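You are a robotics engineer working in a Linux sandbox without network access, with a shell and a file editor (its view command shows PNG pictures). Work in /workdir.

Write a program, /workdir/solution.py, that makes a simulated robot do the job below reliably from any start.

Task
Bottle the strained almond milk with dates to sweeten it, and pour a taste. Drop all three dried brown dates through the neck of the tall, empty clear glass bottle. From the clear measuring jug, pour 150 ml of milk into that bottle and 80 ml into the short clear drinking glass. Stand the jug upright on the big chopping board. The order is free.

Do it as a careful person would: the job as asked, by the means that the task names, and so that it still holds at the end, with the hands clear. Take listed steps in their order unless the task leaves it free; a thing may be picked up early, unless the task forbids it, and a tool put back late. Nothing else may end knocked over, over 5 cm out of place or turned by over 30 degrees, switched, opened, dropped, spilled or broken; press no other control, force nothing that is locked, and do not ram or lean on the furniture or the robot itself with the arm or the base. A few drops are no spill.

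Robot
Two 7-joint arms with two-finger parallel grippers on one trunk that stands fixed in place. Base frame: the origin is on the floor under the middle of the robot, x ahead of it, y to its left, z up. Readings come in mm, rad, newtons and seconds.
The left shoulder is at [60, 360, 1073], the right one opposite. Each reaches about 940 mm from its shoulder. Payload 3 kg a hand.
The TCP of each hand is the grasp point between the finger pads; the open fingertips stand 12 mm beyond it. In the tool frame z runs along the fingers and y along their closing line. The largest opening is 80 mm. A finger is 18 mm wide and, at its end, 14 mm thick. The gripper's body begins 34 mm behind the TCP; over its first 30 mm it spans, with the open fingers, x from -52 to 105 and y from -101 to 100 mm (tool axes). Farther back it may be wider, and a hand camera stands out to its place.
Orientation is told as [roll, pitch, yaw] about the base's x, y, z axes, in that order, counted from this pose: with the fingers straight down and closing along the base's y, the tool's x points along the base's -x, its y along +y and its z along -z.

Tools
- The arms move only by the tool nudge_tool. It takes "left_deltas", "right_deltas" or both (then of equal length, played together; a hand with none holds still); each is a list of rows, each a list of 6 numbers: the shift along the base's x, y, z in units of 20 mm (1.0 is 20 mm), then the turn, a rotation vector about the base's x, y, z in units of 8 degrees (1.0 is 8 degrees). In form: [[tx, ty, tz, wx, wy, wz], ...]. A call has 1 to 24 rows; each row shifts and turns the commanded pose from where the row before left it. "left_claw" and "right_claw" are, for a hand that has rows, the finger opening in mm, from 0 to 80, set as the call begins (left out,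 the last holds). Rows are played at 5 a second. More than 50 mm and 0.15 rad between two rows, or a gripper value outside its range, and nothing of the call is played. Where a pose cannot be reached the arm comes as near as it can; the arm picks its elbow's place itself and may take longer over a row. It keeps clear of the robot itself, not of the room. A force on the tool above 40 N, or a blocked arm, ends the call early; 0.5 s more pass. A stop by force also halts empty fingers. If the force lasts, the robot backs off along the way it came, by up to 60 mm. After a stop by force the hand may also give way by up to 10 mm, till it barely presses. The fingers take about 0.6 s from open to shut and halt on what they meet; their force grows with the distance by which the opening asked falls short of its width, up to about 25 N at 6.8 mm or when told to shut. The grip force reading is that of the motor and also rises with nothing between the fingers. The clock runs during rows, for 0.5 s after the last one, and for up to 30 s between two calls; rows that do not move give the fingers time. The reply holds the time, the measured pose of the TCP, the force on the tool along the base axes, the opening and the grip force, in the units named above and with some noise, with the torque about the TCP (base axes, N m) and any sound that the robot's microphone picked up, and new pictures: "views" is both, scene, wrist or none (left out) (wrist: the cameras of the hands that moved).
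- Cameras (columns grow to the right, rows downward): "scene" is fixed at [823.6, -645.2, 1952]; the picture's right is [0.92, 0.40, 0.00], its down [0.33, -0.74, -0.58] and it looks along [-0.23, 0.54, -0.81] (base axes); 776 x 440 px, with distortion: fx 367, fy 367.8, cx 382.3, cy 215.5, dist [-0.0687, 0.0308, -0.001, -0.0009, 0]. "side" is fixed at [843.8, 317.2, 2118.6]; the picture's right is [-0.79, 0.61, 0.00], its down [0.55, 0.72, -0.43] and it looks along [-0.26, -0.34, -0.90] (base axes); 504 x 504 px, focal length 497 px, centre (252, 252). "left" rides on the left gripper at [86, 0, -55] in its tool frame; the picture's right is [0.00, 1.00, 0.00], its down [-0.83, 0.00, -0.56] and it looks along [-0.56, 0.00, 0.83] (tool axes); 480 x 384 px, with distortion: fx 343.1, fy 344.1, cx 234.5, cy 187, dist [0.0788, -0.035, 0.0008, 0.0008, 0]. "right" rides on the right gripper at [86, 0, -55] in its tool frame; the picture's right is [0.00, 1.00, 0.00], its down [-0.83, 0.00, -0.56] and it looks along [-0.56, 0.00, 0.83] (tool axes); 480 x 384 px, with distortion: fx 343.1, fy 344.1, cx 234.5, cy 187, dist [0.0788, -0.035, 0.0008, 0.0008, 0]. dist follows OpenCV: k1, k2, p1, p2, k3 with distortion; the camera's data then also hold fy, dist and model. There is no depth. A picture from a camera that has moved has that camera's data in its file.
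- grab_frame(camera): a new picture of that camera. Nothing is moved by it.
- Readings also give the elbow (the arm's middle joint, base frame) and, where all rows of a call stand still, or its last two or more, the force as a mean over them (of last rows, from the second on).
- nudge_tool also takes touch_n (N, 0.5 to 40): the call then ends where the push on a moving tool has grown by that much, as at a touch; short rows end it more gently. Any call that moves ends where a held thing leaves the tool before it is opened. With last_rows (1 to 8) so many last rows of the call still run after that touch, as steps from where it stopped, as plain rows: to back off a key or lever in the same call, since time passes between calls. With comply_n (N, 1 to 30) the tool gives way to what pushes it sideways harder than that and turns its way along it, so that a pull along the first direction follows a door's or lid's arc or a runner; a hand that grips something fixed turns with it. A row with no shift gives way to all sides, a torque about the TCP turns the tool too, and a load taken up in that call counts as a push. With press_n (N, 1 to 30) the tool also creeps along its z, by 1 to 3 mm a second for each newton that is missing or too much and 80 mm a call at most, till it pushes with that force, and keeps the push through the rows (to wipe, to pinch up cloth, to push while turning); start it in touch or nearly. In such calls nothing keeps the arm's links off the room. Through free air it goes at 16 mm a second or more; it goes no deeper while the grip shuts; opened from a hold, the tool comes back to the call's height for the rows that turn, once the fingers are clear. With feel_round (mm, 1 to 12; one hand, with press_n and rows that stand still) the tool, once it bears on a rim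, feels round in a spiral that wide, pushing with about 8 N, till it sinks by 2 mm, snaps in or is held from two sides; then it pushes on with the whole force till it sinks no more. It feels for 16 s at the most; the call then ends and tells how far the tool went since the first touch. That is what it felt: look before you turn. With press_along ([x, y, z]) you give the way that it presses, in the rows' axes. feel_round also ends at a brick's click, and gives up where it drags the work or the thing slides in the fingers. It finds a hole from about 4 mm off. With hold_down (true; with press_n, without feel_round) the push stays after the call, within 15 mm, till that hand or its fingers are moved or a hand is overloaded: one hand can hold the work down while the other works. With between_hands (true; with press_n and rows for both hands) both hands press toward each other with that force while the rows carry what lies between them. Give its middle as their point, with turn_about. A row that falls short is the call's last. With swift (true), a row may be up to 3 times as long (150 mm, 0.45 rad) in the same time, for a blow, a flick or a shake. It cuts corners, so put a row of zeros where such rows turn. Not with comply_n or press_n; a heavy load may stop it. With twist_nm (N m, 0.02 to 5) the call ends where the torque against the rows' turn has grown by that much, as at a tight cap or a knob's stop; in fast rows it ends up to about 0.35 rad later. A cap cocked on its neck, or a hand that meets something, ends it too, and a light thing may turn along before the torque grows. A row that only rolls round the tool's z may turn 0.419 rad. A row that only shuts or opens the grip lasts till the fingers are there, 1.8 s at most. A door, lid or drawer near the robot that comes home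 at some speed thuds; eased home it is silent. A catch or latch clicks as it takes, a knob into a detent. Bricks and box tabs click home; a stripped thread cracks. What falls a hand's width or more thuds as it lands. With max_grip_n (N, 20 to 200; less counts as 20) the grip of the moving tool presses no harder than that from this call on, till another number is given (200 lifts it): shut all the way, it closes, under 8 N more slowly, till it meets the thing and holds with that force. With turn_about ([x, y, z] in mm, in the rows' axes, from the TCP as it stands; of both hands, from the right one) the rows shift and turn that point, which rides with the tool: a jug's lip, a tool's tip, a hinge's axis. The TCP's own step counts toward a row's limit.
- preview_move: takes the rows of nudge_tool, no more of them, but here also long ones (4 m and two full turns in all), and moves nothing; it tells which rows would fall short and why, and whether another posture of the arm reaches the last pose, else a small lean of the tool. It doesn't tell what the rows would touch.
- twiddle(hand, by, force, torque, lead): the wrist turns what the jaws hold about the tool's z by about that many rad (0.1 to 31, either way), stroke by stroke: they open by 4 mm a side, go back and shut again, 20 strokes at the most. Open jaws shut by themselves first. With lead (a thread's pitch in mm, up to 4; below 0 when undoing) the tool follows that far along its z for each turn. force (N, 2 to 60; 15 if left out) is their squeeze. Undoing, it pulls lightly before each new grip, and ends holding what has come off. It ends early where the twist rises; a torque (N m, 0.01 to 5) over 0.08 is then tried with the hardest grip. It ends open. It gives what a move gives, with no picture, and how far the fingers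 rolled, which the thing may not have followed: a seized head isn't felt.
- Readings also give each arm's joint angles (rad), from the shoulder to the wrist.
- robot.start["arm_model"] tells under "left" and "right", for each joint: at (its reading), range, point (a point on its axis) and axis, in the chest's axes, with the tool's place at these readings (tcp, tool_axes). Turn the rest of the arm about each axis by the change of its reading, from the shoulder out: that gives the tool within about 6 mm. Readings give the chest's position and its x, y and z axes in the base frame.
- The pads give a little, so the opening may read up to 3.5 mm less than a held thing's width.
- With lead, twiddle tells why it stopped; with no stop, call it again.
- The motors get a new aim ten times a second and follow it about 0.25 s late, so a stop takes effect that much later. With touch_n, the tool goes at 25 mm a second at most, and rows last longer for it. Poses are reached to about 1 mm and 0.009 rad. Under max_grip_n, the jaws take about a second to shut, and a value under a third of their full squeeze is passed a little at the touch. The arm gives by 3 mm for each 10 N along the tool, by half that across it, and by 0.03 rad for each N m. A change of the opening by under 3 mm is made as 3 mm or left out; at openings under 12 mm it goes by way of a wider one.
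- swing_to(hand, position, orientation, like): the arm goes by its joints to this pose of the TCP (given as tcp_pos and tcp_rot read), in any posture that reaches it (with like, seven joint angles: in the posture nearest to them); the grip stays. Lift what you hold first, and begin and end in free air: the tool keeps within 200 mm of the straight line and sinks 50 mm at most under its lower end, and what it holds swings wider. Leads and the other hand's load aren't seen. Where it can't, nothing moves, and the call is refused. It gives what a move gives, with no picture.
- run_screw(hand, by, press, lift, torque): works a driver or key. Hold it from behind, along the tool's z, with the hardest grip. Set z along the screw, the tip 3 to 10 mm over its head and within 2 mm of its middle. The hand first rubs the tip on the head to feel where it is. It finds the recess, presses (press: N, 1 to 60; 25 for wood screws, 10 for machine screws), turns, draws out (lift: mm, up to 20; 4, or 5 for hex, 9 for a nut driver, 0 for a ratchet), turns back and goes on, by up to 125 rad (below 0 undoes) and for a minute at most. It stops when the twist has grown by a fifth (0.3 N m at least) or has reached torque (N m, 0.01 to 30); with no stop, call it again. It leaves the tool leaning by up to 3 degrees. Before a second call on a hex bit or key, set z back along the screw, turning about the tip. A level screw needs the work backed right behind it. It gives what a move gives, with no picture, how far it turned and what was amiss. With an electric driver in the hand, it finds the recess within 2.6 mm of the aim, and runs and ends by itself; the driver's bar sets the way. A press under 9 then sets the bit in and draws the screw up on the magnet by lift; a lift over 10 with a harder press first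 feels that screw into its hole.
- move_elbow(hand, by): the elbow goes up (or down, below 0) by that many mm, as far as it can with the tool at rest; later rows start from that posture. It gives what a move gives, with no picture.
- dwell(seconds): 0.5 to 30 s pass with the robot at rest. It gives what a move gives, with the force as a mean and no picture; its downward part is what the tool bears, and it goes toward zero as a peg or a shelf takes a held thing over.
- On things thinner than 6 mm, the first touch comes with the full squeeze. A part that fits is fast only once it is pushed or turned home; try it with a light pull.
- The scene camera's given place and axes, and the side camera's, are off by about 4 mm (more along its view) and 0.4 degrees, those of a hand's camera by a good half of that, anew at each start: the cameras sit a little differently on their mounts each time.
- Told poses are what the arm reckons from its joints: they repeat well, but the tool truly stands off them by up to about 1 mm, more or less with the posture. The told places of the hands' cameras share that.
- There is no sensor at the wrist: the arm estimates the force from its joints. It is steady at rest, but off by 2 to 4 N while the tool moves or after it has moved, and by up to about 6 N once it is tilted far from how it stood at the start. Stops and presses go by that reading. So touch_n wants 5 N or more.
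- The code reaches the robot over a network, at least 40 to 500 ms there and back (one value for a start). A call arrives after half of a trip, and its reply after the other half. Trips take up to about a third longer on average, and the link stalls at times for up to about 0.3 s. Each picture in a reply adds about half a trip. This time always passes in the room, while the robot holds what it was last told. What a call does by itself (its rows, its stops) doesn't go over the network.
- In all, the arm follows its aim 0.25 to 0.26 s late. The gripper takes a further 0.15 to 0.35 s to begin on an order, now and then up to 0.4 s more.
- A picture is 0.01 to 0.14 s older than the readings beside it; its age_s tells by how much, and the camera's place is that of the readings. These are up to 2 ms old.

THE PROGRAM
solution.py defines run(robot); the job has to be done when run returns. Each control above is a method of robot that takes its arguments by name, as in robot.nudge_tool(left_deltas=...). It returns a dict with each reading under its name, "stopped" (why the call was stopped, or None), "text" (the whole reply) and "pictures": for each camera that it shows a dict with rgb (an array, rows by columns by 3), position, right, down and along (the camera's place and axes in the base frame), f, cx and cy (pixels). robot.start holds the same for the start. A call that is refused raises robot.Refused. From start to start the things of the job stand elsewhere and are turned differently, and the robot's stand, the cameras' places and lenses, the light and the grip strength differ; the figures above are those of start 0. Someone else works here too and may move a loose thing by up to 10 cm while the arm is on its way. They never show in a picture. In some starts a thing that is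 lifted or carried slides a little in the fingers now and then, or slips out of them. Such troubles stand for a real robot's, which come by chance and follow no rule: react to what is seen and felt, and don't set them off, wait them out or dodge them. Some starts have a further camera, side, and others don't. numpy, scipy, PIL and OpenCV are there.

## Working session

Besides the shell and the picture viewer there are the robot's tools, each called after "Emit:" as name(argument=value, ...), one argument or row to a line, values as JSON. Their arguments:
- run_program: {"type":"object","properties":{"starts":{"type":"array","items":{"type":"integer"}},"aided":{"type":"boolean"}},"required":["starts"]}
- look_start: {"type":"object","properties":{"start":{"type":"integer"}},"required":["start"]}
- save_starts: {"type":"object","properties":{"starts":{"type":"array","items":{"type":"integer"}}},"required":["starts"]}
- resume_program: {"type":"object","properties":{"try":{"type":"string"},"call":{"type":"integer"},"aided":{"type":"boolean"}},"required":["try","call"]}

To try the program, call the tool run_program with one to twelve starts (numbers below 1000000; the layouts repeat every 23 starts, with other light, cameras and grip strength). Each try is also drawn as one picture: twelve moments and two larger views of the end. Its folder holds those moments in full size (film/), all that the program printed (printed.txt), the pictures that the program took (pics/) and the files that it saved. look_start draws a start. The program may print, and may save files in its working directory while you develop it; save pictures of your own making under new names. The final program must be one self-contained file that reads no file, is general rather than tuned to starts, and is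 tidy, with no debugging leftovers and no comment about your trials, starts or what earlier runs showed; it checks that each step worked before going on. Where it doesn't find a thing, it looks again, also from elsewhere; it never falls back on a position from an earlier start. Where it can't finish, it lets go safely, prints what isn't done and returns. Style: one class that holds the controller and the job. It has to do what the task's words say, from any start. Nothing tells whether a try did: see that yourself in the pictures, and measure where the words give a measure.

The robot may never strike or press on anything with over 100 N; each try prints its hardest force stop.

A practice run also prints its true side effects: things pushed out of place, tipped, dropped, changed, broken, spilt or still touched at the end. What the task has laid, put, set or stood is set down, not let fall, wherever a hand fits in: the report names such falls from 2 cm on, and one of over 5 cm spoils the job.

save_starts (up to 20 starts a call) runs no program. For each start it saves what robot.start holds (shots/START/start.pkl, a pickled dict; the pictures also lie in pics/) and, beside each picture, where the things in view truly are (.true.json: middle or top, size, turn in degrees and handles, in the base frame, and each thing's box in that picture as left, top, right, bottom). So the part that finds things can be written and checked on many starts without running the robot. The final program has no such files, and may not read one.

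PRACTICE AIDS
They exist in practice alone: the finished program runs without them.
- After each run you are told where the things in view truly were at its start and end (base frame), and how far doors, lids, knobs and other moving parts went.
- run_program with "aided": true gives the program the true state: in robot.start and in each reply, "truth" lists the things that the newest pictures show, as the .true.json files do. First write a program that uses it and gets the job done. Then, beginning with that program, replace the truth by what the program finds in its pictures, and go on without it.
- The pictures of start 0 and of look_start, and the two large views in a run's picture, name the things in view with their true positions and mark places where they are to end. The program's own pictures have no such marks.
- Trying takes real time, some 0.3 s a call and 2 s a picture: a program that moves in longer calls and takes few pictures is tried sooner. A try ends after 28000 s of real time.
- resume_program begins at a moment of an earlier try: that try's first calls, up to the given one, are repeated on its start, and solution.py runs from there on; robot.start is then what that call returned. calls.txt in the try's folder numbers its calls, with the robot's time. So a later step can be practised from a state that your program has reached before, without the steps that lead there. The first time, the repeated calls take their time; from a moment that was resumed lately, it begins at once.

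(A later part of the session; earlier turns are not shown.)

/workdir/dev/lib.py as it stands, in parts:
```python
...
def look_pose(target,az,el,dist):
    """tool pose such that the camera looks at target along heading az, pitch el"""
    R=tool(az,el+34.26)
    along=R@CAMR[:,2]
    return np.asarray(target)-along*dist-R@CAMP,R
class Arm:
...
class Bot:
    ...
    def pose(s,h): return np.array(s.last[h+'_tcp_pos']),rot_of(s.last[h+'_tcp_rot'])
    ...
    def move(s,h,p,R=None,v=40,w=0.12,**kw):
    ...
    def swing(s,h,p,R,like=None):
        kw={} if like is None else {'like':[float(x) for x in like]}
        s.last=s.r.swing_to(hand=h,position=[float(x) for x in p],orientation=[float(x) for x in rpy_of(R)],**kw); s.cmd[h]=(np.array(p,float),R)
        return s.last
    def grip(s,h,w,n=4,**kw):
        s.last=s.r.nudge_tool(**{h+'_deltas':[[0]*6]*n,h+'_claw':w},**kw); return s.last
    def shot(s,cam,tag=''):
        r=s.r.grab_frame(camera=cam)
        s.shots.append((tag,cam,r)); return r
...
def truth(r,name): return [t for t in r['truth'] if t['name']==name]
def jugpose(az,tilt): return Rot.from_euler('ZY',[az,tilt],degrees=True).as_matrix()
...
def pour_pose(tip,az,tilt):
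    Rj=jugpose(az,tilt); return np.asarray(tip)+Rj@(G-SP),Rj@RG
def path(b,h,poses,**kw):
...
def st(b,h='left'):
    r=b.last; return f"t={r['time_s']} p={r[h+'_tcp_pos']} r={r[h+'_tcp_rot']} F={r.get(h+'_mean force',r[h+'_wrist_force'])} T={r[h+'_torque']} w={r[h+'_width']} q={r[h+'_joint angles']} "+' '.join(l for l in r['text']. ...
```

Emit:
run_program(
  starts=[21,21,0,1,13,18],
  aided=true,
)

```text
start 21: the program ran to its end; ended at 107 s after 70 calls; force stops 0; side effects: none; picture: runs/009_start21/film.png
truly, at the start (base frame, mm): dried date middle [700.0, -199.0, 928.0], turned 90.0 degrees; glass bottle middle [589.0, 28.0, 1038.0], turned 90.0 degrees; dried date middle [792.0, -198.0, 927.0], turned 91.0 degrees; dried date middle [759.0, -71.0, 928.0], turned 90.0 degrees; measuring jug middle [747.0, 218.0, 972.0], turned -175.0 degrees; drinking glass middle [509.0, 162.0, 955.0], turned 2.0 degrees; big chopping board middle [708.0, -117.0, 910.0], turned 90.0 degrees
truly, at the end (base frame, mm): dried date middle [700.0, -199.0, 928.0], turned 90.0 degrees; glass bottle middle [589.0, 28.0, 1038.0], turned 90.0 degrees; dried date middle [792.0, -198.0, 927.0], turned 91.0 degrees; dried date middle [759.0, -71.0, 928.0], turned 90.0 degrees; measuring jug middle [752.0, 220.0, 972.0], turned -174.0 degrees; drinking glass middle [509.0, 162.0, 955.0], turned 2.0 degrees; big chopping board middle [708.0, -117.0, 910.0], turned 90.0 degrees; funnel middle [555.0, 368.0, 962.0], turned 90.0 degrees; cream bowl middle [730.0, 405.0, 932.0], turned 90.0 degrees; bottle lid middle [526.0, 73.0, 926.0], turned 90.0 degrees; date dish middle [925.0, 455.0, 914.0], turned 90.0 degrees; steel measuring cup middle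 [883.0, -114.0, 943.0], turned -121.0 degrees; kitchen scale middle [780.0, 610.0, 909.0], turned 90.0 degrees; hanging ring middle [843.0, -180.0, 952.0], turned to -0.0 degrees (shut -80.0, open 80.0)
truly, parts that move: hanging ring turns from -80 (shut) to 80 (open) degrees: -0 at the start, -0 to -0 on the way, -0 at the end
f 38.8 t 14.2 z 1199.5
      [53.0, 0.0, -58.0] tilt 0 w 21.8 f 39.5 t 15.8 z 1090.1
      [54.0, 0.0, -57.0] tilt 0 w 21.8 f 39.2 t 17.4 z 1199.8
      [53.0, 0.0, -58.0] tilt 0 w 21.8 f 39.0 t 19.2 z 1060.3
      [53.0, -0.0, -57.0] tilt 0 w 21.8 f 38.5 t 21.0 z 1030.4
1 grip [53.0, 0.0, -57.0] tilt 0 w 21.8 f 38.8 t 28.6 z 1030.2
      [53.0, 0.0, -58.0] tilt 0 w 21.8 f 38.9 t 30.0 z 1060.1
      [53.0, 1.0, -58.0] tilt 0 w 21.8 f 39.4 t 31.8 z 1200.0
      [53.0, -0.0, -58.0] tilt 0 w 21.8 f 38.4 t 32.6 z 1199.7
      [53.0, 0.0, -59.0] tilt 0 w 21.8 f 39.0 t 34.2 z 1089.5
      [53.0, 0.0, -58.0] tilt 1 w 21.8 f 38.7 t 35.8 z 1199.5
      [53.0, 1.0, -58.0] tilt 1 w 21.8 f 38.9 t 37.7 z 1060.3
      [53.0, 0.0, -58.0] tilt 0 w 21.8 f 38.6 t 39.5 z 1030.9
2 grip [53.0, 1.0, -58.0] tilt 0 w 21.8 f 38.6 t 47.1 z 1030.4
STOP stopped in row 3 (left hand): the held thing left the tool; the commanded pose is now the measured one
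      [55.0, 0.0, -89.0] tilt 0 w 0.0 f 27.9 t 48.4 z 1060.6
3 grip [54.0, 1.0, -58.0] tilt 0 w 21.8 f 39.6 t 56.4 z 1030.1
      [53.0, 0.0, -58.0] tilt 0 w 21.8 f 39.1 t 57.6 z 1059.9
      [53.0, 1.0, -58.0] tilt 0 w 21.8 f 39.2 t 59.5 z 1199.3
      [54.0, 0.0, -57.0] tilt 0 w 21.8 f 38.9 t 60.3 z 1199.5
      [53.0, 1.0, -58.0] tilt 1 w 21.8 f 38.9 t 61.9 z 1089.2
      [53.0, 1.0, -58.0] tilt 1 w 21.8 f 39.1 t 63.5 z 1198.9
      [52.0, 1.0, -58.0] tilt 1 w 21.8 f 39.7 t 65.3 z 1059.7
      [53.0, -0.0, -58.0] tilt 0 w 21.8 f 39.3 t 67.1 z 1030.5
4 grip [54.0, 0.0, -58.0] tilt 0 w 21.8 f 39.1 t 74.6 z 1029.5
      [54.0, 1.0, -58.0] tilt 1 w 21.8 f 39.1 t 75.8 z 1059.0
      [53.0, 1.0, -57.0] tilt 0 w 21.8 f 39.4 t 77.6 z 1199.2
      [53.0, 1.0, -57.0] tilt 0 w 21.8 f 39.2 t 78.4 z 1199.2
      [53.0, 0.0, -58.0] tilt 0 w 21.8 f 38.7 t 80.0 z 1089.8
      [53.0, 1.0, -58.0] tilt 1 w 21.8 f 38.5 t 81.6 z 1199.7
      [53.0, 1.0, -57.0] tilt 1 w 21.8 f 39.9 t 83.5 z 1059.9
      [53.0, 1.0, -58.0] tilt 0 w 21.8 f 39.1 t 85.3 z 1030.4
5 grip [53.0, 0.0, -58.0] tilt 0 w 21.8 f 38.7 t 92.9 z 1029.7
      [53.0, 0.0, -57.0] tilt 1 w 21.8 f 38.9 t 94.1 z 1059.6
      [52.0, -0.0, -58.0] tilt 1 w 21.8 f 39.1 t 96.0 z 1199.2
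      [53.0, 0.0, -58.0] tilt 1 w 21.8 f 39.1 t 96.8 z 1199.4
      [53.0, 0.0, -58.0] tilt 1 w 21.8 f 39.4 t 98.4 z 1089.4
      [53.0, -0.0, -58.0] tilt 1 w 21.8 f 38.2 t 100.0 z 1198.5
      [52.0, -0.0, -58.0] tilt 1 w 21.8 f 38.8 t 101.8 z 1059.6
      [52.0, 0.0, -58.0] tilt 0 w 21.8 f 39.1 t 103.6 z 1030.9

start 0: the program ran to its end; ended at 130 s after 70 calls; force stops 0; side effects: none; picture: runs/009_start0/film.png
truly, at the start (base frame, mm): dried date middle [700.0, -199.0, 928.0], turned 90.0 degrees; glass bottle middle [589.0, 28.0, 1038.0], turned 90.0 degrees; dried date middle [792.0, -198.0, 927.0], turned 91.0 degrees; dried date middle [759.0, -71.0, 928.0], turned 90.0 degrees; measuring jug middle [793.0, 223.0, 972.0], turned -160.0 degrees; drinking glass middle [544.0, 203.0, 955.0], turned -172.0 degrees; big chopping board middle [708.0, -117.0, 910.0], turned 90.0 degrees
truly, at the end (base frame, mm): dried date middle [700.0, -199.0, 928.0], turned 90.0 degrees; glass bottle middle [589.0, 28.0, 1038.0], turned 90.0 degrees; dried date middle [792.0, -198.0, 927.0], turned 91.0 degrees; dried date middle [759.0, -71.0, 928.0], turned 90.0 degrees; measuring jug middle [793.0, 231.0, 972.0], turned -163.0 degrees; drinking glass middle [544.0, 203.0, 955.0], turned -172.0 degrees; big chopping board middle [708.0, -117.0, 910.0], turned 90.0 degrees; cream bowl middle [730.0, 405.0, 932.0], turned 90.0 degrees; funnel middle [555.0, 368.0, 962.0], turned 90.0 degrees; bottle lid middle [526.0, 73.0, 926.0], turned 90.0 degrees; date dish middle [925.0, 455.0, 914.0], turned 90.0 degrees; steel measuring cup middle [883.0, -114.0, 943.0], turned -121.0 degrees; hanging ring middle [843.0, -180.0, 952.0],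 turned to -0.0 degrees (shut -80.0, open 80.0); kitchen scale middle [780.0, 610.0, 909.0], turned 90.0 degrees
truly, parts that move: hanging ring turns from -80 (shut) to 80 (open) degrees: -0 at the start, -0 to -0 on the way, -0 at the end
 24.9 t 17.8 z 1199.4
      [53.0, 0.0, -59.0] tilt 1 w 22.0 f 24.9 t 19.8 z 1089.9
      [53.0, 1.0, -59.0] tilt 1 w 22.0 f 25.5 t 21.7 z 1199.7
      [53.0, 1.0, -59.0] tilt 1 w 22.0 f 25.3 t 23.9 z 1059.6
      [52.0, 1.0, -59.0] tilt 0 w 22.0 f 24.9 t 26.0 z 1031.3
1 grip [53.0, 1.0, -57.0] tilt 0 w 22.0 f 24.6 t 35.4 z 1030.1
      [53.0, 1.0, -58.0] tilt 1 w 22.0 f 24.7 t 36.9 z 1059.6
      [53.0, 0.0, -58.0] tilt 1 w 22.0 f 25.1 t 39.1 z 1199.1
      [53.0, 0.0, -58.0] tilt 1 w 22.0 f 25.0 t 40.3 z 1199.4
      [53.0, 1.0, -59.0] tilt 1 w 22.0 f 24.9 t 42.2 z 1089.8
      [53.0, 1.0, -59.0] tilt 1 w 22.0 f 25.2 t 44.4 z 1200.0
      [52.0, 1.0, -59.0] tilt 1 w 22.0 f 25.0 t 46.5 z 1060.5
      [52.0, 1.0, -59.0] tilt 0 w 22.0 f 25.0 t 48.7 z 1031.2
2 grip [53.0, 1.0, -58.0] tilt 0 w 22.0 f 25.0 t 57.9 z 1030.3
      [53.0, 1.0, -58.0] tilt 1 w 22.0 f 25.1 t 59.5 z 1059.8
      [53.0, 1.0, -58.0] tilt 1 w 22.0 f 24.9 t 61.6 z 1199.1
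      [53.0, 1.0, -58.0] tilt 1 w 22.0 f 24.8 t 62.7 z 1199.3
      [53.0, 0.0, -59.0] tilt 1 w 22.0 f 25.1 t 64.6 z 1089.8
      [53.0, 1.0, -58.0] tilt 1 w 22.0 f 25.1 t 66.5 z 1199.2
      [53.0, 1.0, -58.0] tilt 1 w 22.0 f 25.8 t 68.6 z 1059.7
      [53.0, 1.0, -58.0] tilt 0 w 22.0 f 24.6 t 70.8 z 1030.8
3 grip [53.0, 1.0, -57.0] tilt 0 w 22.0 f 24.7 t 79.6 z 1029.7
      [52.0, 1.0, -58.0] tilt 1 w 22.0 f 24.7 t 81.2 z 1059.2
      [52.0, 1.0, -58.0] tilt 1 w 22.0 f 24.5 t 83.5 z 1199.1
      [52.0, 1.0, -58.0] tilt 1 w 22.0 f 25.2 t 84.6 z 1199.3
      [52.0, 1.0, -58.0] tilt 1 w 22.0 f 24.9 t 86.6 z 1089.1
      [52.0, 0.0, -58.0] tilt 2 w 22.0 f 24.9 t 88.5 z 1198.8
      [52.0, 1.0, -58.0] tilt 2 w 22.0 f 25.2 t 90.6 z 1060.3
      [53.0, 1.0, -58.0] tilt 1 w 22.0 f 24.9 t 92.7 z 1031.7
4 grip [53.0, 1.0, -58.0] tilt 0 w 22.0 f 24.9 t 102.6 z 1029.6
STOP stopped in row 3 (left hand): the held thing left the tool; the commanded pose is now the measured one
      [53.0, 0.0, -89.0] tilt 0 w 0.0 f 19.4 t 104.3 z 1060.5
5 grip [53.0, 1.0, -58.0] tilt 0 w 22.0 f 25.2 t 113.7 z 1030.1
      [53.0, 0.0, -57.0] tilt 1 w 22.0 f 25.1 t 115.2 z 1059.5
      [54.0, 1.0, -58.0] tilt 1 w 22.0 f 24.8 t 117.4 z 1199.6
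      [53.0, 1.0, -58.0] tilt 1 w 22.0 f 25.3 t 118.5 z 1199.8
      [53.0, 0.0, -58.0] tilt 1 w 22.0 f 24.7 t 120.4 z 1089.8
      [52.0, 1.0, -58.0] tilt 1 w 22.0 f 25.7 t 122.3 z 1199.4
      [53.0, 1.0, -58.0] tilt 1 w 22.0 f 24.8 t 124.4 z 1060.2
      [53.0, 1.0, -58.0] tilt 1 w 22.0 f 25.1 t 126.6 z 1030.9

start 1: the program ran to its end; ended at 132 s after 76 calls; force stops 0; side effects: none; picture: runs/009_start1/film.png
truly, at the start (base frame, mm): dried date middle [700.0, -199.0, 928.0], turned 90.0 degrees; glass bottle middle [589.0, 28.0, 1038.0], turned 90.0 degrees; dried date middle [792.0, -198.0, 927.0], turned 91.0 degrees; dried date middle [759.0, -71.0, 928.0], turned 90.0 degrees; measuring jug middle [746.0, 205.0, 972.0], turned 163.0 degrees; drinking glass middle [514.0, 200.0, 955.0], turned -32.0 degrees; big chopping board middle [708.0, -117.0, 910.0], turned 90.0 degrees
truly, at the end (base frame, mm): dried date middle [700.0, -199.0, 928.0], turned 90.0 degrees; glass bottle middle [589.0, 28.0, 1038.0], turned 90.0 degrees; dried date middle [792.0, -198.0, 927.0], turned 91.0 degrees; dried date middle [759.0, -71.0, 928.0], turned 90.0 degrees; measuring jug middle [742.0, 192.0, 972.0], turned 167.0 degrees; drinking glass middle [514.0, 200.0, 955.0], turned -32.0 degrees; big chopping board middle [708.0, -117.0, 910.0], turned 90.0 degrees; funnel middle [555.0, 368.0, 962.0], turned 90.0 degrees; cream bowl middle [730.0, 405.0, 932.0], turned 90.0 degrees; bottle lid middle [526.0, 73.0, 926.0], turned 90.0 degrees; date dish middle [925.0, 455.0, 914.0], turned 90.0 degrees; steel measuring cup middle [883.0, -114.0, 943.0], turned -121.0 degrees; hanging ring middle [843.0, -180.0, 952.0], turned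 to -0.0 degrees (shut -80.0, open 80.0); kitchen scale middle [780.0, 610.0, 909.0], turned 90.0 degrees
truly, parts that move: hanging ring turns from -80 (shut) to 80 (open) degrees: -0 at the start, -0 to -0 on the way, -0 at the end
.8 f 30.7 t 32.8 z 1030.1
      [53.0, -1.0, -58.0] tilt 1 w 21.8 f 30.9 t 34.2 z 1059.4
      [53.0, -1.0, -59.0] tilt 1 w 21.8 f 31.4 t 36.4 z 1200.0
      [53.0, -1.0, -59.0] tilt 1 w 21.8 f 31.1 t 37.4 z 1199.6
      [53.0, -1.0, -58.0] tilt 1 w 21.8 f 31.0 t 39.2 z 1089.3
      [53.0, -1.0, -59.0] tilt 1 w 21.8 f 31.2 t 41.1 z 1200.0
      [52.0, -1.0, -59.0] tilt 1 w 21.8 f 30.7 t 43.1 z 1060.1
      [52.0, -1.0, -59.0] tilt 0 w 21.8 f 31.3 t 45.1 z 1031.3
2 grip [54.0, -1.0, -58.0] tilt 0 w 21.8 f 30.7 t 53.7 z 1029.8
      [52.0, -1.0, -59.0] tilt 2 w 21.8 f 31.0 t 55.2 z 1059.3
      [52.0, -1.0, -59.0] tilt 2 w 21.8 f 30.9 t 57.1 z 1199.3
      [52.0, -1.0, -58.0] tilt 2 w 21.8 f 30.9 t 58.2 z 1199.5
      [52.0, -1.0, -59.0] tilt 2 w 21.8 f 30.4 t 60.0 z 1089.2
      [52.0, -1.0, -59.0] tilt 2 w 21.8 f 30.9 t 61.7 z 1199.4
      [51.0, -1.0, -59.0] tilt 2 w 21.8 f 31.3 t 63.7 z 1060.6
      [52.0, -1.0, -59.0] tilt 1 w 21.8 f 30.7 t 65.7 z 1031.9
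3 grip [54.0, -1.0, -58.0] tilt 0 w 21.8 f 31.3 t 74.7 z 1030.2
      [53.0, -1.0, -58.0] tilt 1 w 21.8 f 31.1 t 76.1 z 1059.8
      [53.0, -0.0, -58.0] tilt 1 w 21.8 f 30.7 t 78.1 z 1199.2
      [53.0, -1.0, -58.0] tilt 1 w 21.8 f 31.1 t 79.0 z 1199.1
      [52.0, -1.0, -59.0] tilt 1 w 21.8 f 31.2 t 80.8 z 1089.5
      [53.0, -1.0, -59.0] tilt 1 w 21.8 f 31.1 t 82.6 z 1199.8
      [52.0, -1.0, -59.0] tilt 1 w 21.8 f 30.7 t 84.6 z 1059.4
      [52.0, -1.0, -59.0] tilt 1 w 21.8 f 30.8 t 86.7 z 1031.5
4 grip [53.0, -1.0, -57.0] tilt 0 w 21.8 f 31.1 t 96.0 z 1030.1
      [52.0, -0.0, -58.0] tilt 1 w 21.8 f 31.2 t 97.4 z 1060.1
      [53.0, -1.0, -59.0] tilt 1 w 21.8 f 31.4 t 99.4 z 1199.9
      [53.0, -1.0, -59.0] tilt 1 w 21.8 f 31.3 t 100.4 z 1200.0
      [53.0, -1.0, -59.0] tilt 1 w 21.8 f 30.8 t 102.2 z 1089.7
      [53.0, -1.0, -59.0] tilt 1 w 21.8 f 30.5 t 104.0 z 1199.4
      [52.0, -1.0, -59.0] tilt 1 w 21.8 f 31.3 t 106.0 z 1060.0
      [52.0, -1.0, -58.0] tilt 0 w 21.8 f 30.8 t 108.0 z 1030.7
5 grip [55.0, -1.0, -56.0] tilt 0 w 21.8 f 31.2 t 116.5 z 1029.5
      [51.0, -2.0, -61.0] tilt 4 w 21.8 f 30.3 t 117.9 z 1059.6
      [47.0, -2.0, -64.0] tilt 7 w 21.8 f 31.0 t 119.9 z 1199.9
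      [47.0, -1.0, -64.0] tilt 7 w 21.8 f 30.6 t 120.9 z 1199.5
      [47.0, -2.0, -64.0] tilt 7 w 21.8 f 30.8 t 122.7 z 1089.6
      [47.0, -1.0, -63.0] tilt 7 w 21.8 f 30.8 t 124.5 z 1199.5
      [47.0, -1.0, -64.0] tilt 7 w 21.8 f 31.1 t 126.5 z 1059.6
      [51.0, -2.0, -60.0] tilt 2 w 21.8 f 30.6 t 128.5 z 1033.6

start 13: the program ran to its end; ended at 130 s after 76 calls; force stops 0; side effects: none; picture: runs/009_start13/film.png
truly, at the start (base frame, mm): dried date middle [650.0, -249.0, 928.0], turned 90.0 degrees; glass bottle middle [539.0, -22.0, 1038.0], turned 90.0 degrees; dried date middle [742.0, -248.0, 927.0], turned 91.0 degrees; dried date middle [709.0, -121.0, 928.0], turned 90.0 degrees; measuring jug middle [739.0, 173.0, 972.0], turned -177.0 degrees; drinking glass middle [464.0, 139.0, 955.0], turned 32.0 degrees; big chopping board middle [658.0, -167.0, 910.0], turned 90.0 degrees; bottle lid middle [476.0, 23.0, 926.0], turned 90.0 degrees
truly, at the end (base frame, mm): dried date middle [650.0, -249.0, 928.0], turned 90.0 degrees; glass bottle middle [539.0, -22.0, 1038.0], turned 90.0 degrees; dried date middle [742.0, -248.0, 927.0], turned 91.0 degrees; dried date middle [709.0, -121.0, 928.0], turned 90.0 degrees; measuring jug middle [740.0, 171.0, 972.0], turned -179.0 degrees; drinking glass middle [464.0, 139.0, 955.0], turned 32.0 degrees; big chopping board middle [658.0, -167.0, 910.0], turned 90.0 degrees; cream bowl middle [680.0, 355.0, 932.0], turned 90.0 degrees; funnel middle [505.0, 318.0, 962.0], turned 90.0 degrees; bottle lid middle [476.0, 23.0, 926.0], turned 90.0 degrees; date dish middle [875.0, 405.0, 914.0], turned 90.0 degrees; steel measuring cup middle [833.0, -164.0, 943.0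], turned -121.0 degrees; kitchen scale middle [730.0, 560.0, 909.0], turned 90.0 degrees; hanging ring middle [793.0, -230.0, 952.0], turned to -0.0 degrees (shut -80.0, open 80.0)
truly, parts that move: hanging ring turns from -80 (shut) to 80 (open) degrees: -0 at the start, -0 to -0 on the way, -0 at the end
0] tilt 0 w 21.8 f 22.6 t 32.5 z 1030.1
      [52.0, -0.0, -58.0] tilt 1 w 21.8 f 23.0 t 33.9 z 1059.5
      [53.0, -1.0, -59.0] tilt 1 w 21.8 f 22.4 t 35.9 z 1199.8
      [53.0, -1.0, -59.0] tilt 1 w 21.8 f 23.1 t 36.9 z 1199.9
      [52.0, -0.0, -59.0] tilt 2 w 21.8 f 22.9 t 38.8 z 1089.3
      [52.0, -0.0, -59.0] tilt 2 w 21.8 f 23.2 t 40.6 z 1199.2
      [52.0, -0.0, -59.0] tilt 2 w 21.8 f 23.1 t 42.5 z 1060.1
      [52.0, -1.0, -59.0] tilt 1 w 21.8 f 22.7 t 44.5 z 1031.9
2 grip [53.0, 0.0, -58.0] tilt 0 w 21.8 f 23.1 t 53.8 z 1030.3
      [52.0, 0.0, -58.0] tilt 1 w 21.8 f 23.0 t 55.1 z 1059.9
      [53.0, -0.0, -58.0] tilt 1 w 21.8 f 23.1 t 57.1 z 1199.1
      [53.0, -0.0, -58.0] tilt 1 w 21.8 f 22.1 t 58.1 z 1199.3
      [53.0, 0.0, -59.0] tilt 1 w 21.8 f 23.0 t 59.9 z 1089.8
      [52.0, 0.0, -58.0] tilt 1 w 21.8 f 23.2 t 61.7 z 1199.3
      [52.0, 0.0, -58.0] tilt 1 w 21.8 f 23.1 t 63.6 z 1060.1
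      [52.0, 0.0, -59.0] tilt 0 w 21.8 f 23.2 t 65.6 z 1030.9
3 grip [53.0, 0.0, -58.0] tilt 0 w 21.8 f 22.9 t 74.2 z 1029.7
      [53.0, -1.0, -58.0] tilt 1 w 21.8 f 23.5 t 75.5 z 1059.5
      [52.0, 0.0, -57.0] tilt 1 w 21.8 f 23.0 t 77.5 z 1199.7
      [52.0, -0.0, -57.0] tilt 1 w 21.8 f 22.5 t 78.5 z 1199.6
      [53.0, -0.0, -58.0] tilt 1 w 21.8 f 23.2 t 80.3 z 1089.8
      [53.0, 0.0, -58.0] tilt 1 w 21.8 f 22.5 t 82.1 z 1199.2
      [53.0, 0.0, -58.0] tilt 1 w 21.8 f 23.1 t 84.1 z 1060.2
      [53.0, -0.0, -58.0] tilt 1 w 21.8 f 23.3 t 86.1 z 1031.2
4 grip [54.0, -0.0, -58.0] tilt 0 w 21.8 f 22.8 t 94.6 z 1029.6
      [53.0, 0.0, -57.0] tilt 1 w 21.8 f 23.2 t 96.1 z 1059.3
      [53.0, -0.0, -57.0] tilt 1 w 21.8 f 23.4 t 98.0 z 1199.4
      [52.0, -0.0, -57.0] tilt 1 w 21.8 f 22.7 t 99.0 z 1199.4
      [53.0, 0.0, -58.0] tilt 1 w 21.8 f 22.7 t 100.8 z 1090.0
      [53.0, -0.0, -58.0] tilt 1 w 21.8 f 23.3 t 102.6 z 1199.7
      [52.0, -0.0, -59.0] tilt 1 w 21.8 f 22.9 t 104.6 z 1060.6
      [53.0, -0.0, -58.0] tilt 1 w 21.8 f 23.0 t 106.6 z 1031.0
5 grip [53.0, -0.0, -58.0] tilt 0 w 21.8 f 23.2 t 114.9 z 1029.7
      [53.0, -0.0, -57.0] tilt 0 w 21.8 f 22.9 t 116.4 z 1059.3
      [52.0, 0.0, -58.0] tilt 1 w 21.8 f 22.9 t 118.3 z 1198.8
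      [53.0, -0.0, -57.0] tilt 1 w 21.8 f 23.4 t 119.3 z 1199.3
      [53.0, -0.0, -59.0] tilt 1 w 21.8 f 23.1 t 121.1 z 1089.5
      [53.0, -1.0, -58.0] tilt 1 w 21.8 f 22.7 t 122.9 z 1198.9
      [52.0, -0.0, -58.0] tilt 1 w 21.8 f 23.0 t 124.9 z 1059.2
      [52.0, -0.0, -58.0] tilt 1 w 21.8 f 22.8 t 126.9 z 1030.8

start 18: the program ran to its end; ended at 115 s after 76 calls; force stops 0; side effects: none; picture: runs/009_start18/film.png
truly, at the start (base frame, mm): dried date middle [673.0, -254.0, 928.0], turned 85.0 degrees; glass bottle middle [583.0, -18.0, 1038.0], turned 85.0 degrees; dried date middle [764.0, -262.0, 927.0], turned 85.0 degrees; dried date middle [743.0, -132.0, 928.0], turned 85.0 degrees; measuring jug middle [778.0, 243.0, 972.0], turned 178.0 degrees; drinking glass middle [590.0, 174.0, 955.0], turned 49.0 degrees; big chopping board middle [688.0, -173.0, 910.0], turned 85.0 degrees
truly, at the end (base frame, mm): dried date middle [673.0, -254.0, 928.0], turned 85.0 degrees; glass bottle middle [583.0, -18.0, 1038.0], turned 85.0 degrees; dried date middle [764.0, -262.0, 927.0], turned 85.0 degrees; dried date middle [743.0, -132.0, 928.0], turned 85.0 degrees; measuring jug middle [782.0, 240.0, 972.0], turned 176.0 degrees; drinking glass middle [590.0, 174.0, 955.0], turned 49.0 degrees; big chopping board middle [688.0, -173.0, 910.0], turned 85.0 degrees; cream bowl middle [730.0, 405.0, 932.0], turned 90.0 degrees; funnel middle [555.0, 368.0, 962.0], turned 90.0 degrees; bottle lid middle [524.0, 33.0, 926.0], turned 85.0 degrees; date dish middle [925.0, 455.0, 914.0], turned 90.0 degrees; kitchen scale middle [780.0, 610.0, 909.0], turned 90.0 degrees; almond jar lid middle [530.0, 640.0, 1034.0], turned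 90.0 degrees
, -59.0] tilt 0 w 21.8 f 41.4 t 28.4 z 1030.5
      [53.0, -0.0, -58.0] tilt 1 w 21.8 f 41.0 t 29.6 z 1059.3
      [53.0, 0.0, -59.0] tilt 1 w 21.8 f 40.9 t 31.4 z 1199.1
      [53.0, 0.0, -58.0] tilt 1 w 21.8 f 40.7 t 32.2 z 1199.6
      [53.0, -0.0, -59.0] tilt 1 w 21.8 f 40.4 t 33.8 z 1090.0
      [52.0, 0.0, -59.0] tilt 1 w 21.8 f 41.3 t 35.5 z 1200.0
      [53.0, 0.0, -59.0] tilt 1 w 21.8 f 40.8 t 37.3 z 1060.0
      [52.0, -0.0, -59.0] tilt 0 w 21.8 f 41.0 t 39.1 z 1031.6
2 grip [54.0, 0.0, -58.0] tilt 0 w 21.8 f 40.9 t 46.6 z 1030.3
      [54.0, 0.0, -57.0] tilt 0 w 21.8 f 40.9 t 47.8 z 1059.6
      [52.0, 0.0, -58.0] tilt 1 w 21.8 f 41.2 t 49.6 z 1198.9
      [53.0, 0.0, -59.0] tilt 1 w 21.8 f 40.3 t 50.4 z 1199.8
      [53.0, -0.0, -59.0] tilt 1 w 21.8 f 41.2 t 52.0 z 1089.9
      [52.0, 0.0, -58.0] tilt 1 w 21.8 f 41.1 t 53.6 z 1199.6
      [52.0, -0.0, -59.0] tilt 1 w 21.8 f 40.7 t 55.4 z 1059.7
      [53.0, 0.0, -58.0] tilt 1 w 21.8 f 40.6 t 57.1 z 1031.3
3 grip [53.0, -0.0, -58.0] tilt 0 w 21.8 f 41.0 t 64.5 z 1030.3
      [54.0, -1.0, -58.0] tilt 0 w 21.8 f 40.7 t 65.7 z 1059.8
      [53.0, -0.0, -59.0] tilt 1 w 21.8 f 41.3 t 67.7 z 1199.5
      [53.0, -0.0, -59.0] tilt 1 w 21.8 f 40.8 t 68.5 z 1199.7
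      [53.0, 0.0, -58.0] tilt 1 w 21.8 f 41.3 t 70.1 z 1090.2
      [53.0, -0.0, -59.0] tilt 1 w 21.8 f 41.4 t 71.7 z 1199.7
      [52.0, -1.0, -59.0] tilt 1 w 21.8 f 41.1 t 73.6 z 1059.4
      [52.0, -1.0, -59.0] tilt 1 w 21.8 f 40.7 t 75.4 z 1031.8
4 grip [53.0, 0.0, -57.0] tilt 0 w 21.8 f 41.3 t 83.6 z 1029.8
      [53.0, 0.0, -58.0] tilt 1 w 21.8 f 40.9 t 84.8 z 1060.3
      [53.0, -1.0, -58.0] tilt 1 w 21.8 f 41.0 t 86.6 z 1199.0
      [53.0, -1.0, -58.0] tilt 1 w 21.8 f 41.6 t 87.4 z 1199.3
      [53.0, -0.0, -58.0] tilt 1 w 21.8 f 41.1 t 89.0 z 1090.0
      [52.0, -1.0, -58.0] tilt 1 w 21.8 f 41.2 t 90.6 z 1199.3
      [53.0, -0.0, -58.0] tilt 1 w 21.8 f 40.8 t 92.4 z 1059.7
      [53.0, -0.0, -59.0] tilt 1 w 21.8 f 41.1 t 94.2 z 1031.4
5 grip [54.0, -0.0, -58.0] tilt 0 w 21.8 f 40.9 t 101.5 z 1029.9
      [54.0, -0.0, -57.0] tilt 0 w 21.8 f 41.3 t 102.7 z 1059.6
      [53.0, -1.0, -58.0] tilt 0 w 21.8 f 41.0 t 104.5 z 1198.8
      [53.0, -1.0, -58.0] tilt 0 w 21.8 f 41.0 t 105.3 z 1199.1
      [53.0, -1.0, -58.0] tilt 0 w 21.8 f 41.4 t 106.8 z 1089.7
      [53.0, 0.0, -58.0] tilt 1 w 21.8 f 41.0 t 108.4 z 1199.2
      [53.0, 0.0, -58.0] tilt 1 w 21.8 f 40.5 t 110.2 z 1059.2
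      [53.0, -0.0, -58.0] tilt 0 w 21.8 f 40.7 t 112.0 z 1030.7
```

```bash
cd /workdir
cat >> dev/lib.py <<'E'
import builtins
def print(*a):
    with open('log.txt','a') as f: builtins.print(*a,file=f)
def take(b):
    for k in range(5):
        t=truth(b.last,'measuring jug')[0]; a=np.radians(t['yaw']); u=np.array([np.cos(a),np.sin(a),0]); ax=np.array(t['centre'])-17*u; ax[2]=900
        az=t['yaw']+180; Rj=jugpose(az,0); R=Rj@RG; p=ax+Rj@G
        if k==0: b.swing('left',p+[0,0,200],R)
        b.move('left',p-R[:,2]*45,R,left_claw=50)
        if np.linalg.norm(np.subtract(truth(b.last,'measuring jug')[0]['centre'],t['centre']))>2: print('MOVED'); continue
        b.move('left',p,R,v=10); b.grip('left',0,6)
        b.move('left',p+[0,0,40],R,v=5)
        if not b.last['stopped']: b.move('left',p+[0,0,170],R,v=25)
        if not b.last['stopped']: return az
        b.move('left',b.pose('left')[0]+[0,0,40],R,left_claw=50)
E
cat dev/lib.py > solution.py; cat >> solution.py <<'E'
def run(robot):
    b=Bot(robot); arm=Arm(robot.start,'left')
    def jug(c='right'):
        r=b.shot(c); t=truth(r,'measuring jug'); print('   jug',[(x['centre'],x['yaw'],x['tilt']) for x in t]); return t[0] if t else None
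    B=np.array([589,28,1156.])
    p,R=look_pose(B-[0,0,80],90,15,360); print(p)
    b.move('right',[450,-350,1400]); b.swing('right',p,R); print(st(b,'right'))
    az=take(b)
    h=np.array([np.cos(np.radians(-150)),np.sin(np.radians(-150)),0])
    tip=B-50*h+[0,0,30]
    p0=b.pose('left')[0]; p1=pour_pose(tip,-150,30)[0]
    path(b,'left',[(p0+(p1-p0)*k,jugpose(az+(-150-az)*k,30*k*k)@RG) for k in np.linspace(0,1,25)[1:]]); print(st(b)); jug()
    tip2=B-6*h+[0,0,14]
    path(b,'left',[pour_pose(tip+(tip2-tip)*k,-150,30+25*k) for k in np.linspace(0,1,15)[1:]]); print(st(b)); jug()
    for t in range(57,77,2):
        path(b,'left',[pour_pose(tip2,-150,t-1),pour_pose(tip2,-150,t)]); print(t,st(b)); jug()
        b.last=robot.dwell(seconds=3); print(t,st(b)); b.shot('right')
    b.shot('left'); b.shot('scene')
    path(b,'left',[pour_pose(tip2+(tip-tip2)*k*k,-150,75-45*k) for k in np.linspace(0,1,15)[1:]]); print(st(b)); jug()
E
```

```text
(no output)
```

Emit:
run_program(
  starts=[21],
  aided=true,
)

```text
start 21: the program ran to its end; ended at 80 s after 56 calls; force stops 0; side effects: measuring jug is still touched; picture: runs/010_start21/film.png
truly, at the start (base frame, mm): dried date middle [700.0, -199.0, 928.0], turned 90.0 degrees; glass bottle middle [589.0, 28.0, 1038.0], turned 90.0 degrees; dried date middle [792.0, -198.0, 927.0], turned 91.0 degrees; dried date middle [759.0, -71.0, 928.0], turned 90.0 degrees; measuring jug middle [747.0, 218.0, 972.0], turned -175.0 degrees; drinking glass middle [509.0, 162.0, 955.0], turned 2.0 degrees; big chopping board middle [708.0, -117.0, 910.0], turned 90.0 degrees
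truly, at the end (base frame, mm): dried date middle [700.0, -199.0, 928.0], turned 90.0 degrees; glass bottle middle [589.0, 28.0, 1038.0], turned 90.0 degrees; dried date middle [792.0, -198.0, 927.0], turned 91.0 degrees; dried date middle [759.0, -71.0, 928.0], turned 90.0 degrees; measuring jug middle [728.0, 109.0, 1170.0], turned 30.0 degrees; drinking glass middle [509.0, 162.0, 955.0], turned 2.0 degrees; big chopping board middle [708.0, -117.0, 910.0], turned 90.0 degrees; hanging ring middle [843.0, -180.0, 952.0], turned to -0.0 degrees (shut -80.0, open 80.0); bottle lid middle [526.0, 73.0, 926.0], turned 90.0 degrees; cinnamon stick middle [878.0, -261.0, 925.0], turned 27.0 degrees; steel measuring cup middle [883.0, -114.0, 943.0], turned -121.0 degrees; cinnamon stick middle [892.0, -278.0, 925.0], turned 20.0 degrees; blender cup middle [781.0, -516.0, 984.0], turned 90.0 degrees; copper measuring scoop middle [923.0, -197.0, 931.0], turned 52.0 degrees; cream bowl middle [730.0, 405.0, 932.0], turned 90.0 degrees; funnel middle [555.0, 368.0, 962.0], turned 90.0 degrees
truly, parts that move: hanging ring turns from -80 (shut) to 80 (open) degrees: -0 at the start, -0 to -0 on the way, -0 at the end
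```

```bash
cd /workdir; cut -c1-150 runs/010_start21/log.txt | grep -v '^[567]. t' | head -24; cat > dev/crop.py <<'E'
import sys,cv2,numpy as np
# crop.py out cols scale x0 y0 x1 y1 flip files...
out,cols,sc=sys.argv[1],int(sys.argv[2]),float(sys.argv[3]); x0,y0,x1,y1,fl=map(int,sys.argv[4:9]); ims=[]
for f in sys.argv[9:]:
    im=cv2.imread(f)[y0:y1,x0:x1]
    if fl: im=im[::-1,::-1]
    im=cv2.resize(im,None,fx=sc,fy=sc,interpolation=cv2.INTER_CUBIC); cv2.putText(im,f.split('/')[-1][:-4],(4,14),0,0.45,(0,255,0),1); ims.append(im)
while len(ims)%cols: ims.append(np.zeros_like(ims[0]))
cv2.imwrite(out,np.vstack([np.hstack(ims[i:i+cols]) for i in range(0,len(ims),cols)]))
E
python3 dev/crop.py dev/v.png 8 1.2 110 0 300 384 1 $(ls runs/010_start21/pics/*right.png | tail -n +2)
```

```text
[ 589.         -218.69425346 1183.6188613 ]
t=4.6 p=[588.4, -218.8, 1183.1] r=[0.002, -0.711, 1.569] F=[-0.7, 0.4, 2.1] T=[0.1, 0.11, 0.01] w=80.0 q=[0.248, -0.096, -0.197, 1.991, 0.724, 1.29, -
t=21.8 p=[742.7, 116.5, 1246.3] r=[0.0, 0.267, -2.613] F=[1.6, -1.5, -4.2] T=[0.12, -0.03, 0.1] w=21.8 q=[0.443, 0.543, -0.07, 0.902, -0.175, 1.534, -
   jug [([729.0, 109.0, 1170.0], 30.0, 31)]
t=25.6 p=[672.0, 76.2, 1278.3] r=[0.0, 0.698, -2.614] F=[0.1, -2.7, -5.9] T=[0.22, -0.13, 0.16] w=21.8 q=[0.658, 0.168, -0.084, 1.491, -0.646, 1.206, 
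   jug [([687.0, 85.0, 1201.0], 30.0, 56)]
   jug [([686.0, 85.0, 1206.0], 30.0, 58)]
   jug [([685.0, 84.0, 1210.0], 30.0, 60)]
   jug [([685.0, 84.0, 1213.0], 30.0, 62)]
   jug [([683.0, 83.0, 1217.0], 30.0, 64)]
   jug [([681.0, 82.0, 1220.0], 31.0, 66)]
   jug [([679.0, 81.0, 1224.0], 30.0, 68)]
   jug [([677.0, 80.0, 1227.0], 30.0, 70)]
   jug [([676.0, 79.0, 1231.0], 30.0, 72)]
   jug [([674.0, 78.0, 1234.0], 30.0, 74)]
   jug [([672.0, 77.0, 1237.0], 29.0, 76)]
t=79.9 p=[742.3, 117.0, 1246.6] r=[0.002, 0.265, -2.618] F=[-2.2, -1.7, -1.6] T=[0.2, -0.25, -0.17] w=21.8 q=[0.431, 0.539, -0.051, 0.904, -0.182, 1.5
   jug [([728.0, 109.0, 1170.0], 30.0, 31)]
```

View /workdir/dev/v.png

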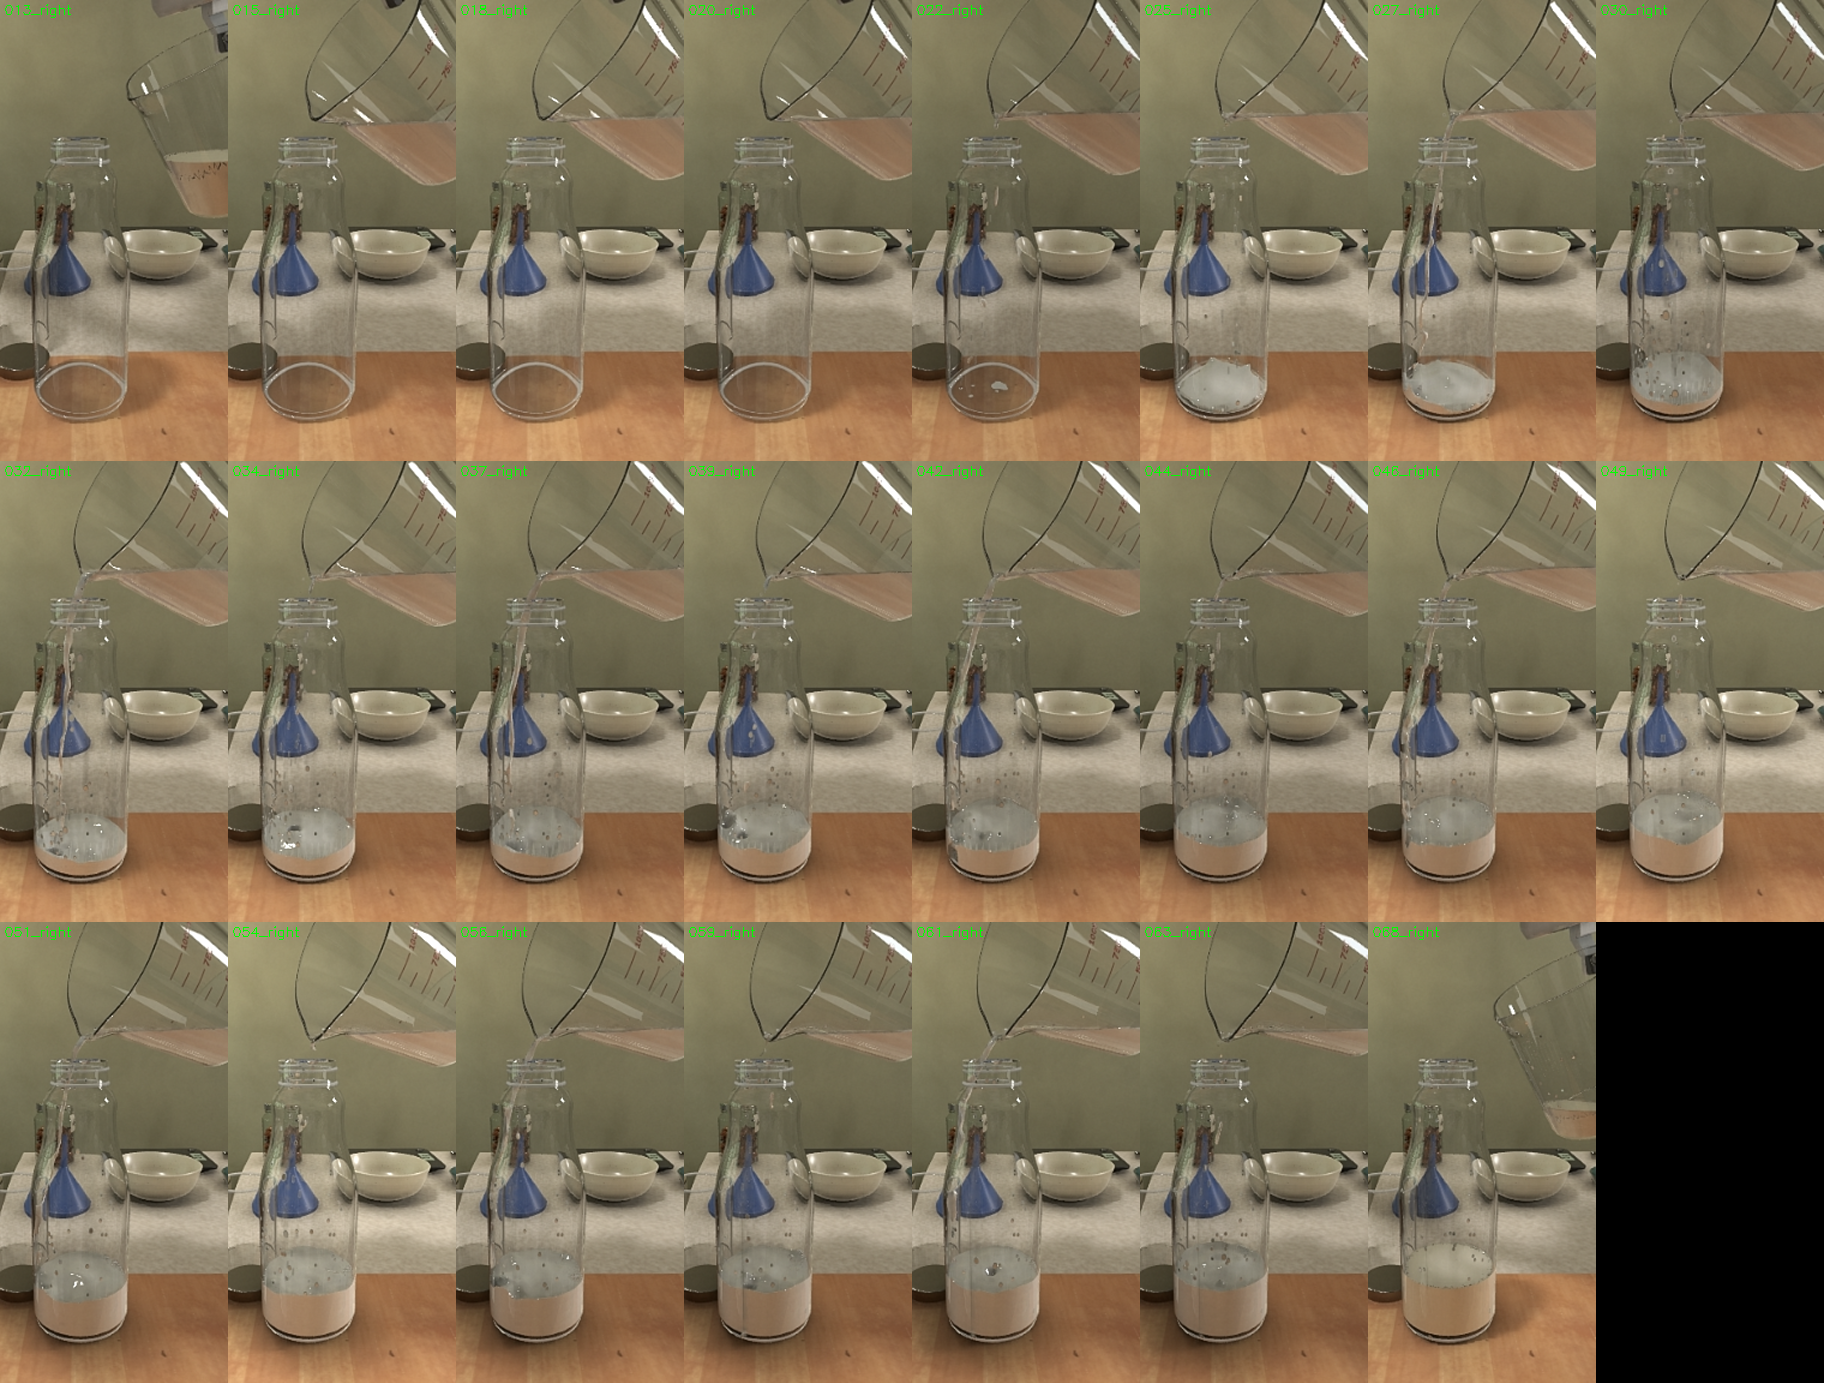

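```bash
cd /workdir
python3 - <<'E'
import cv2,numpy as np
ims=[]
for r in ['003_start2/pics/003_left','003_start2/pics/017_left']:
    im=cv2.imread(f'runs/{r}.png'); a=np.hstack([im[260:384,0:130],im[260:384,340:480]]); a=(255*(a/255.)**0.6).astype(np.uint8); ims.append(cv2.resize(a,None,fx=3,fy=3,interpolation=cv2.INTER_CUBIC))
for s in [2,5,13,16]:
    im=cv2.imread(f'shots/{s}/pics/000_left.png'); a=np.hstack([im[260:384,0:130],im[260:384,340:480]]); a=(255*(a/255.)**0.6).astype(np.uint8);ims.append(cv2.resize(a,None,fx=3,fy=3,interpolation=cv2.INTER_CUBIC))
cv2.imwrite('dev/v.png',np.vstack([np.hstack(ims[i:i+2]) for i in (0,2,4)]))
E
```

```text
(no output)
```

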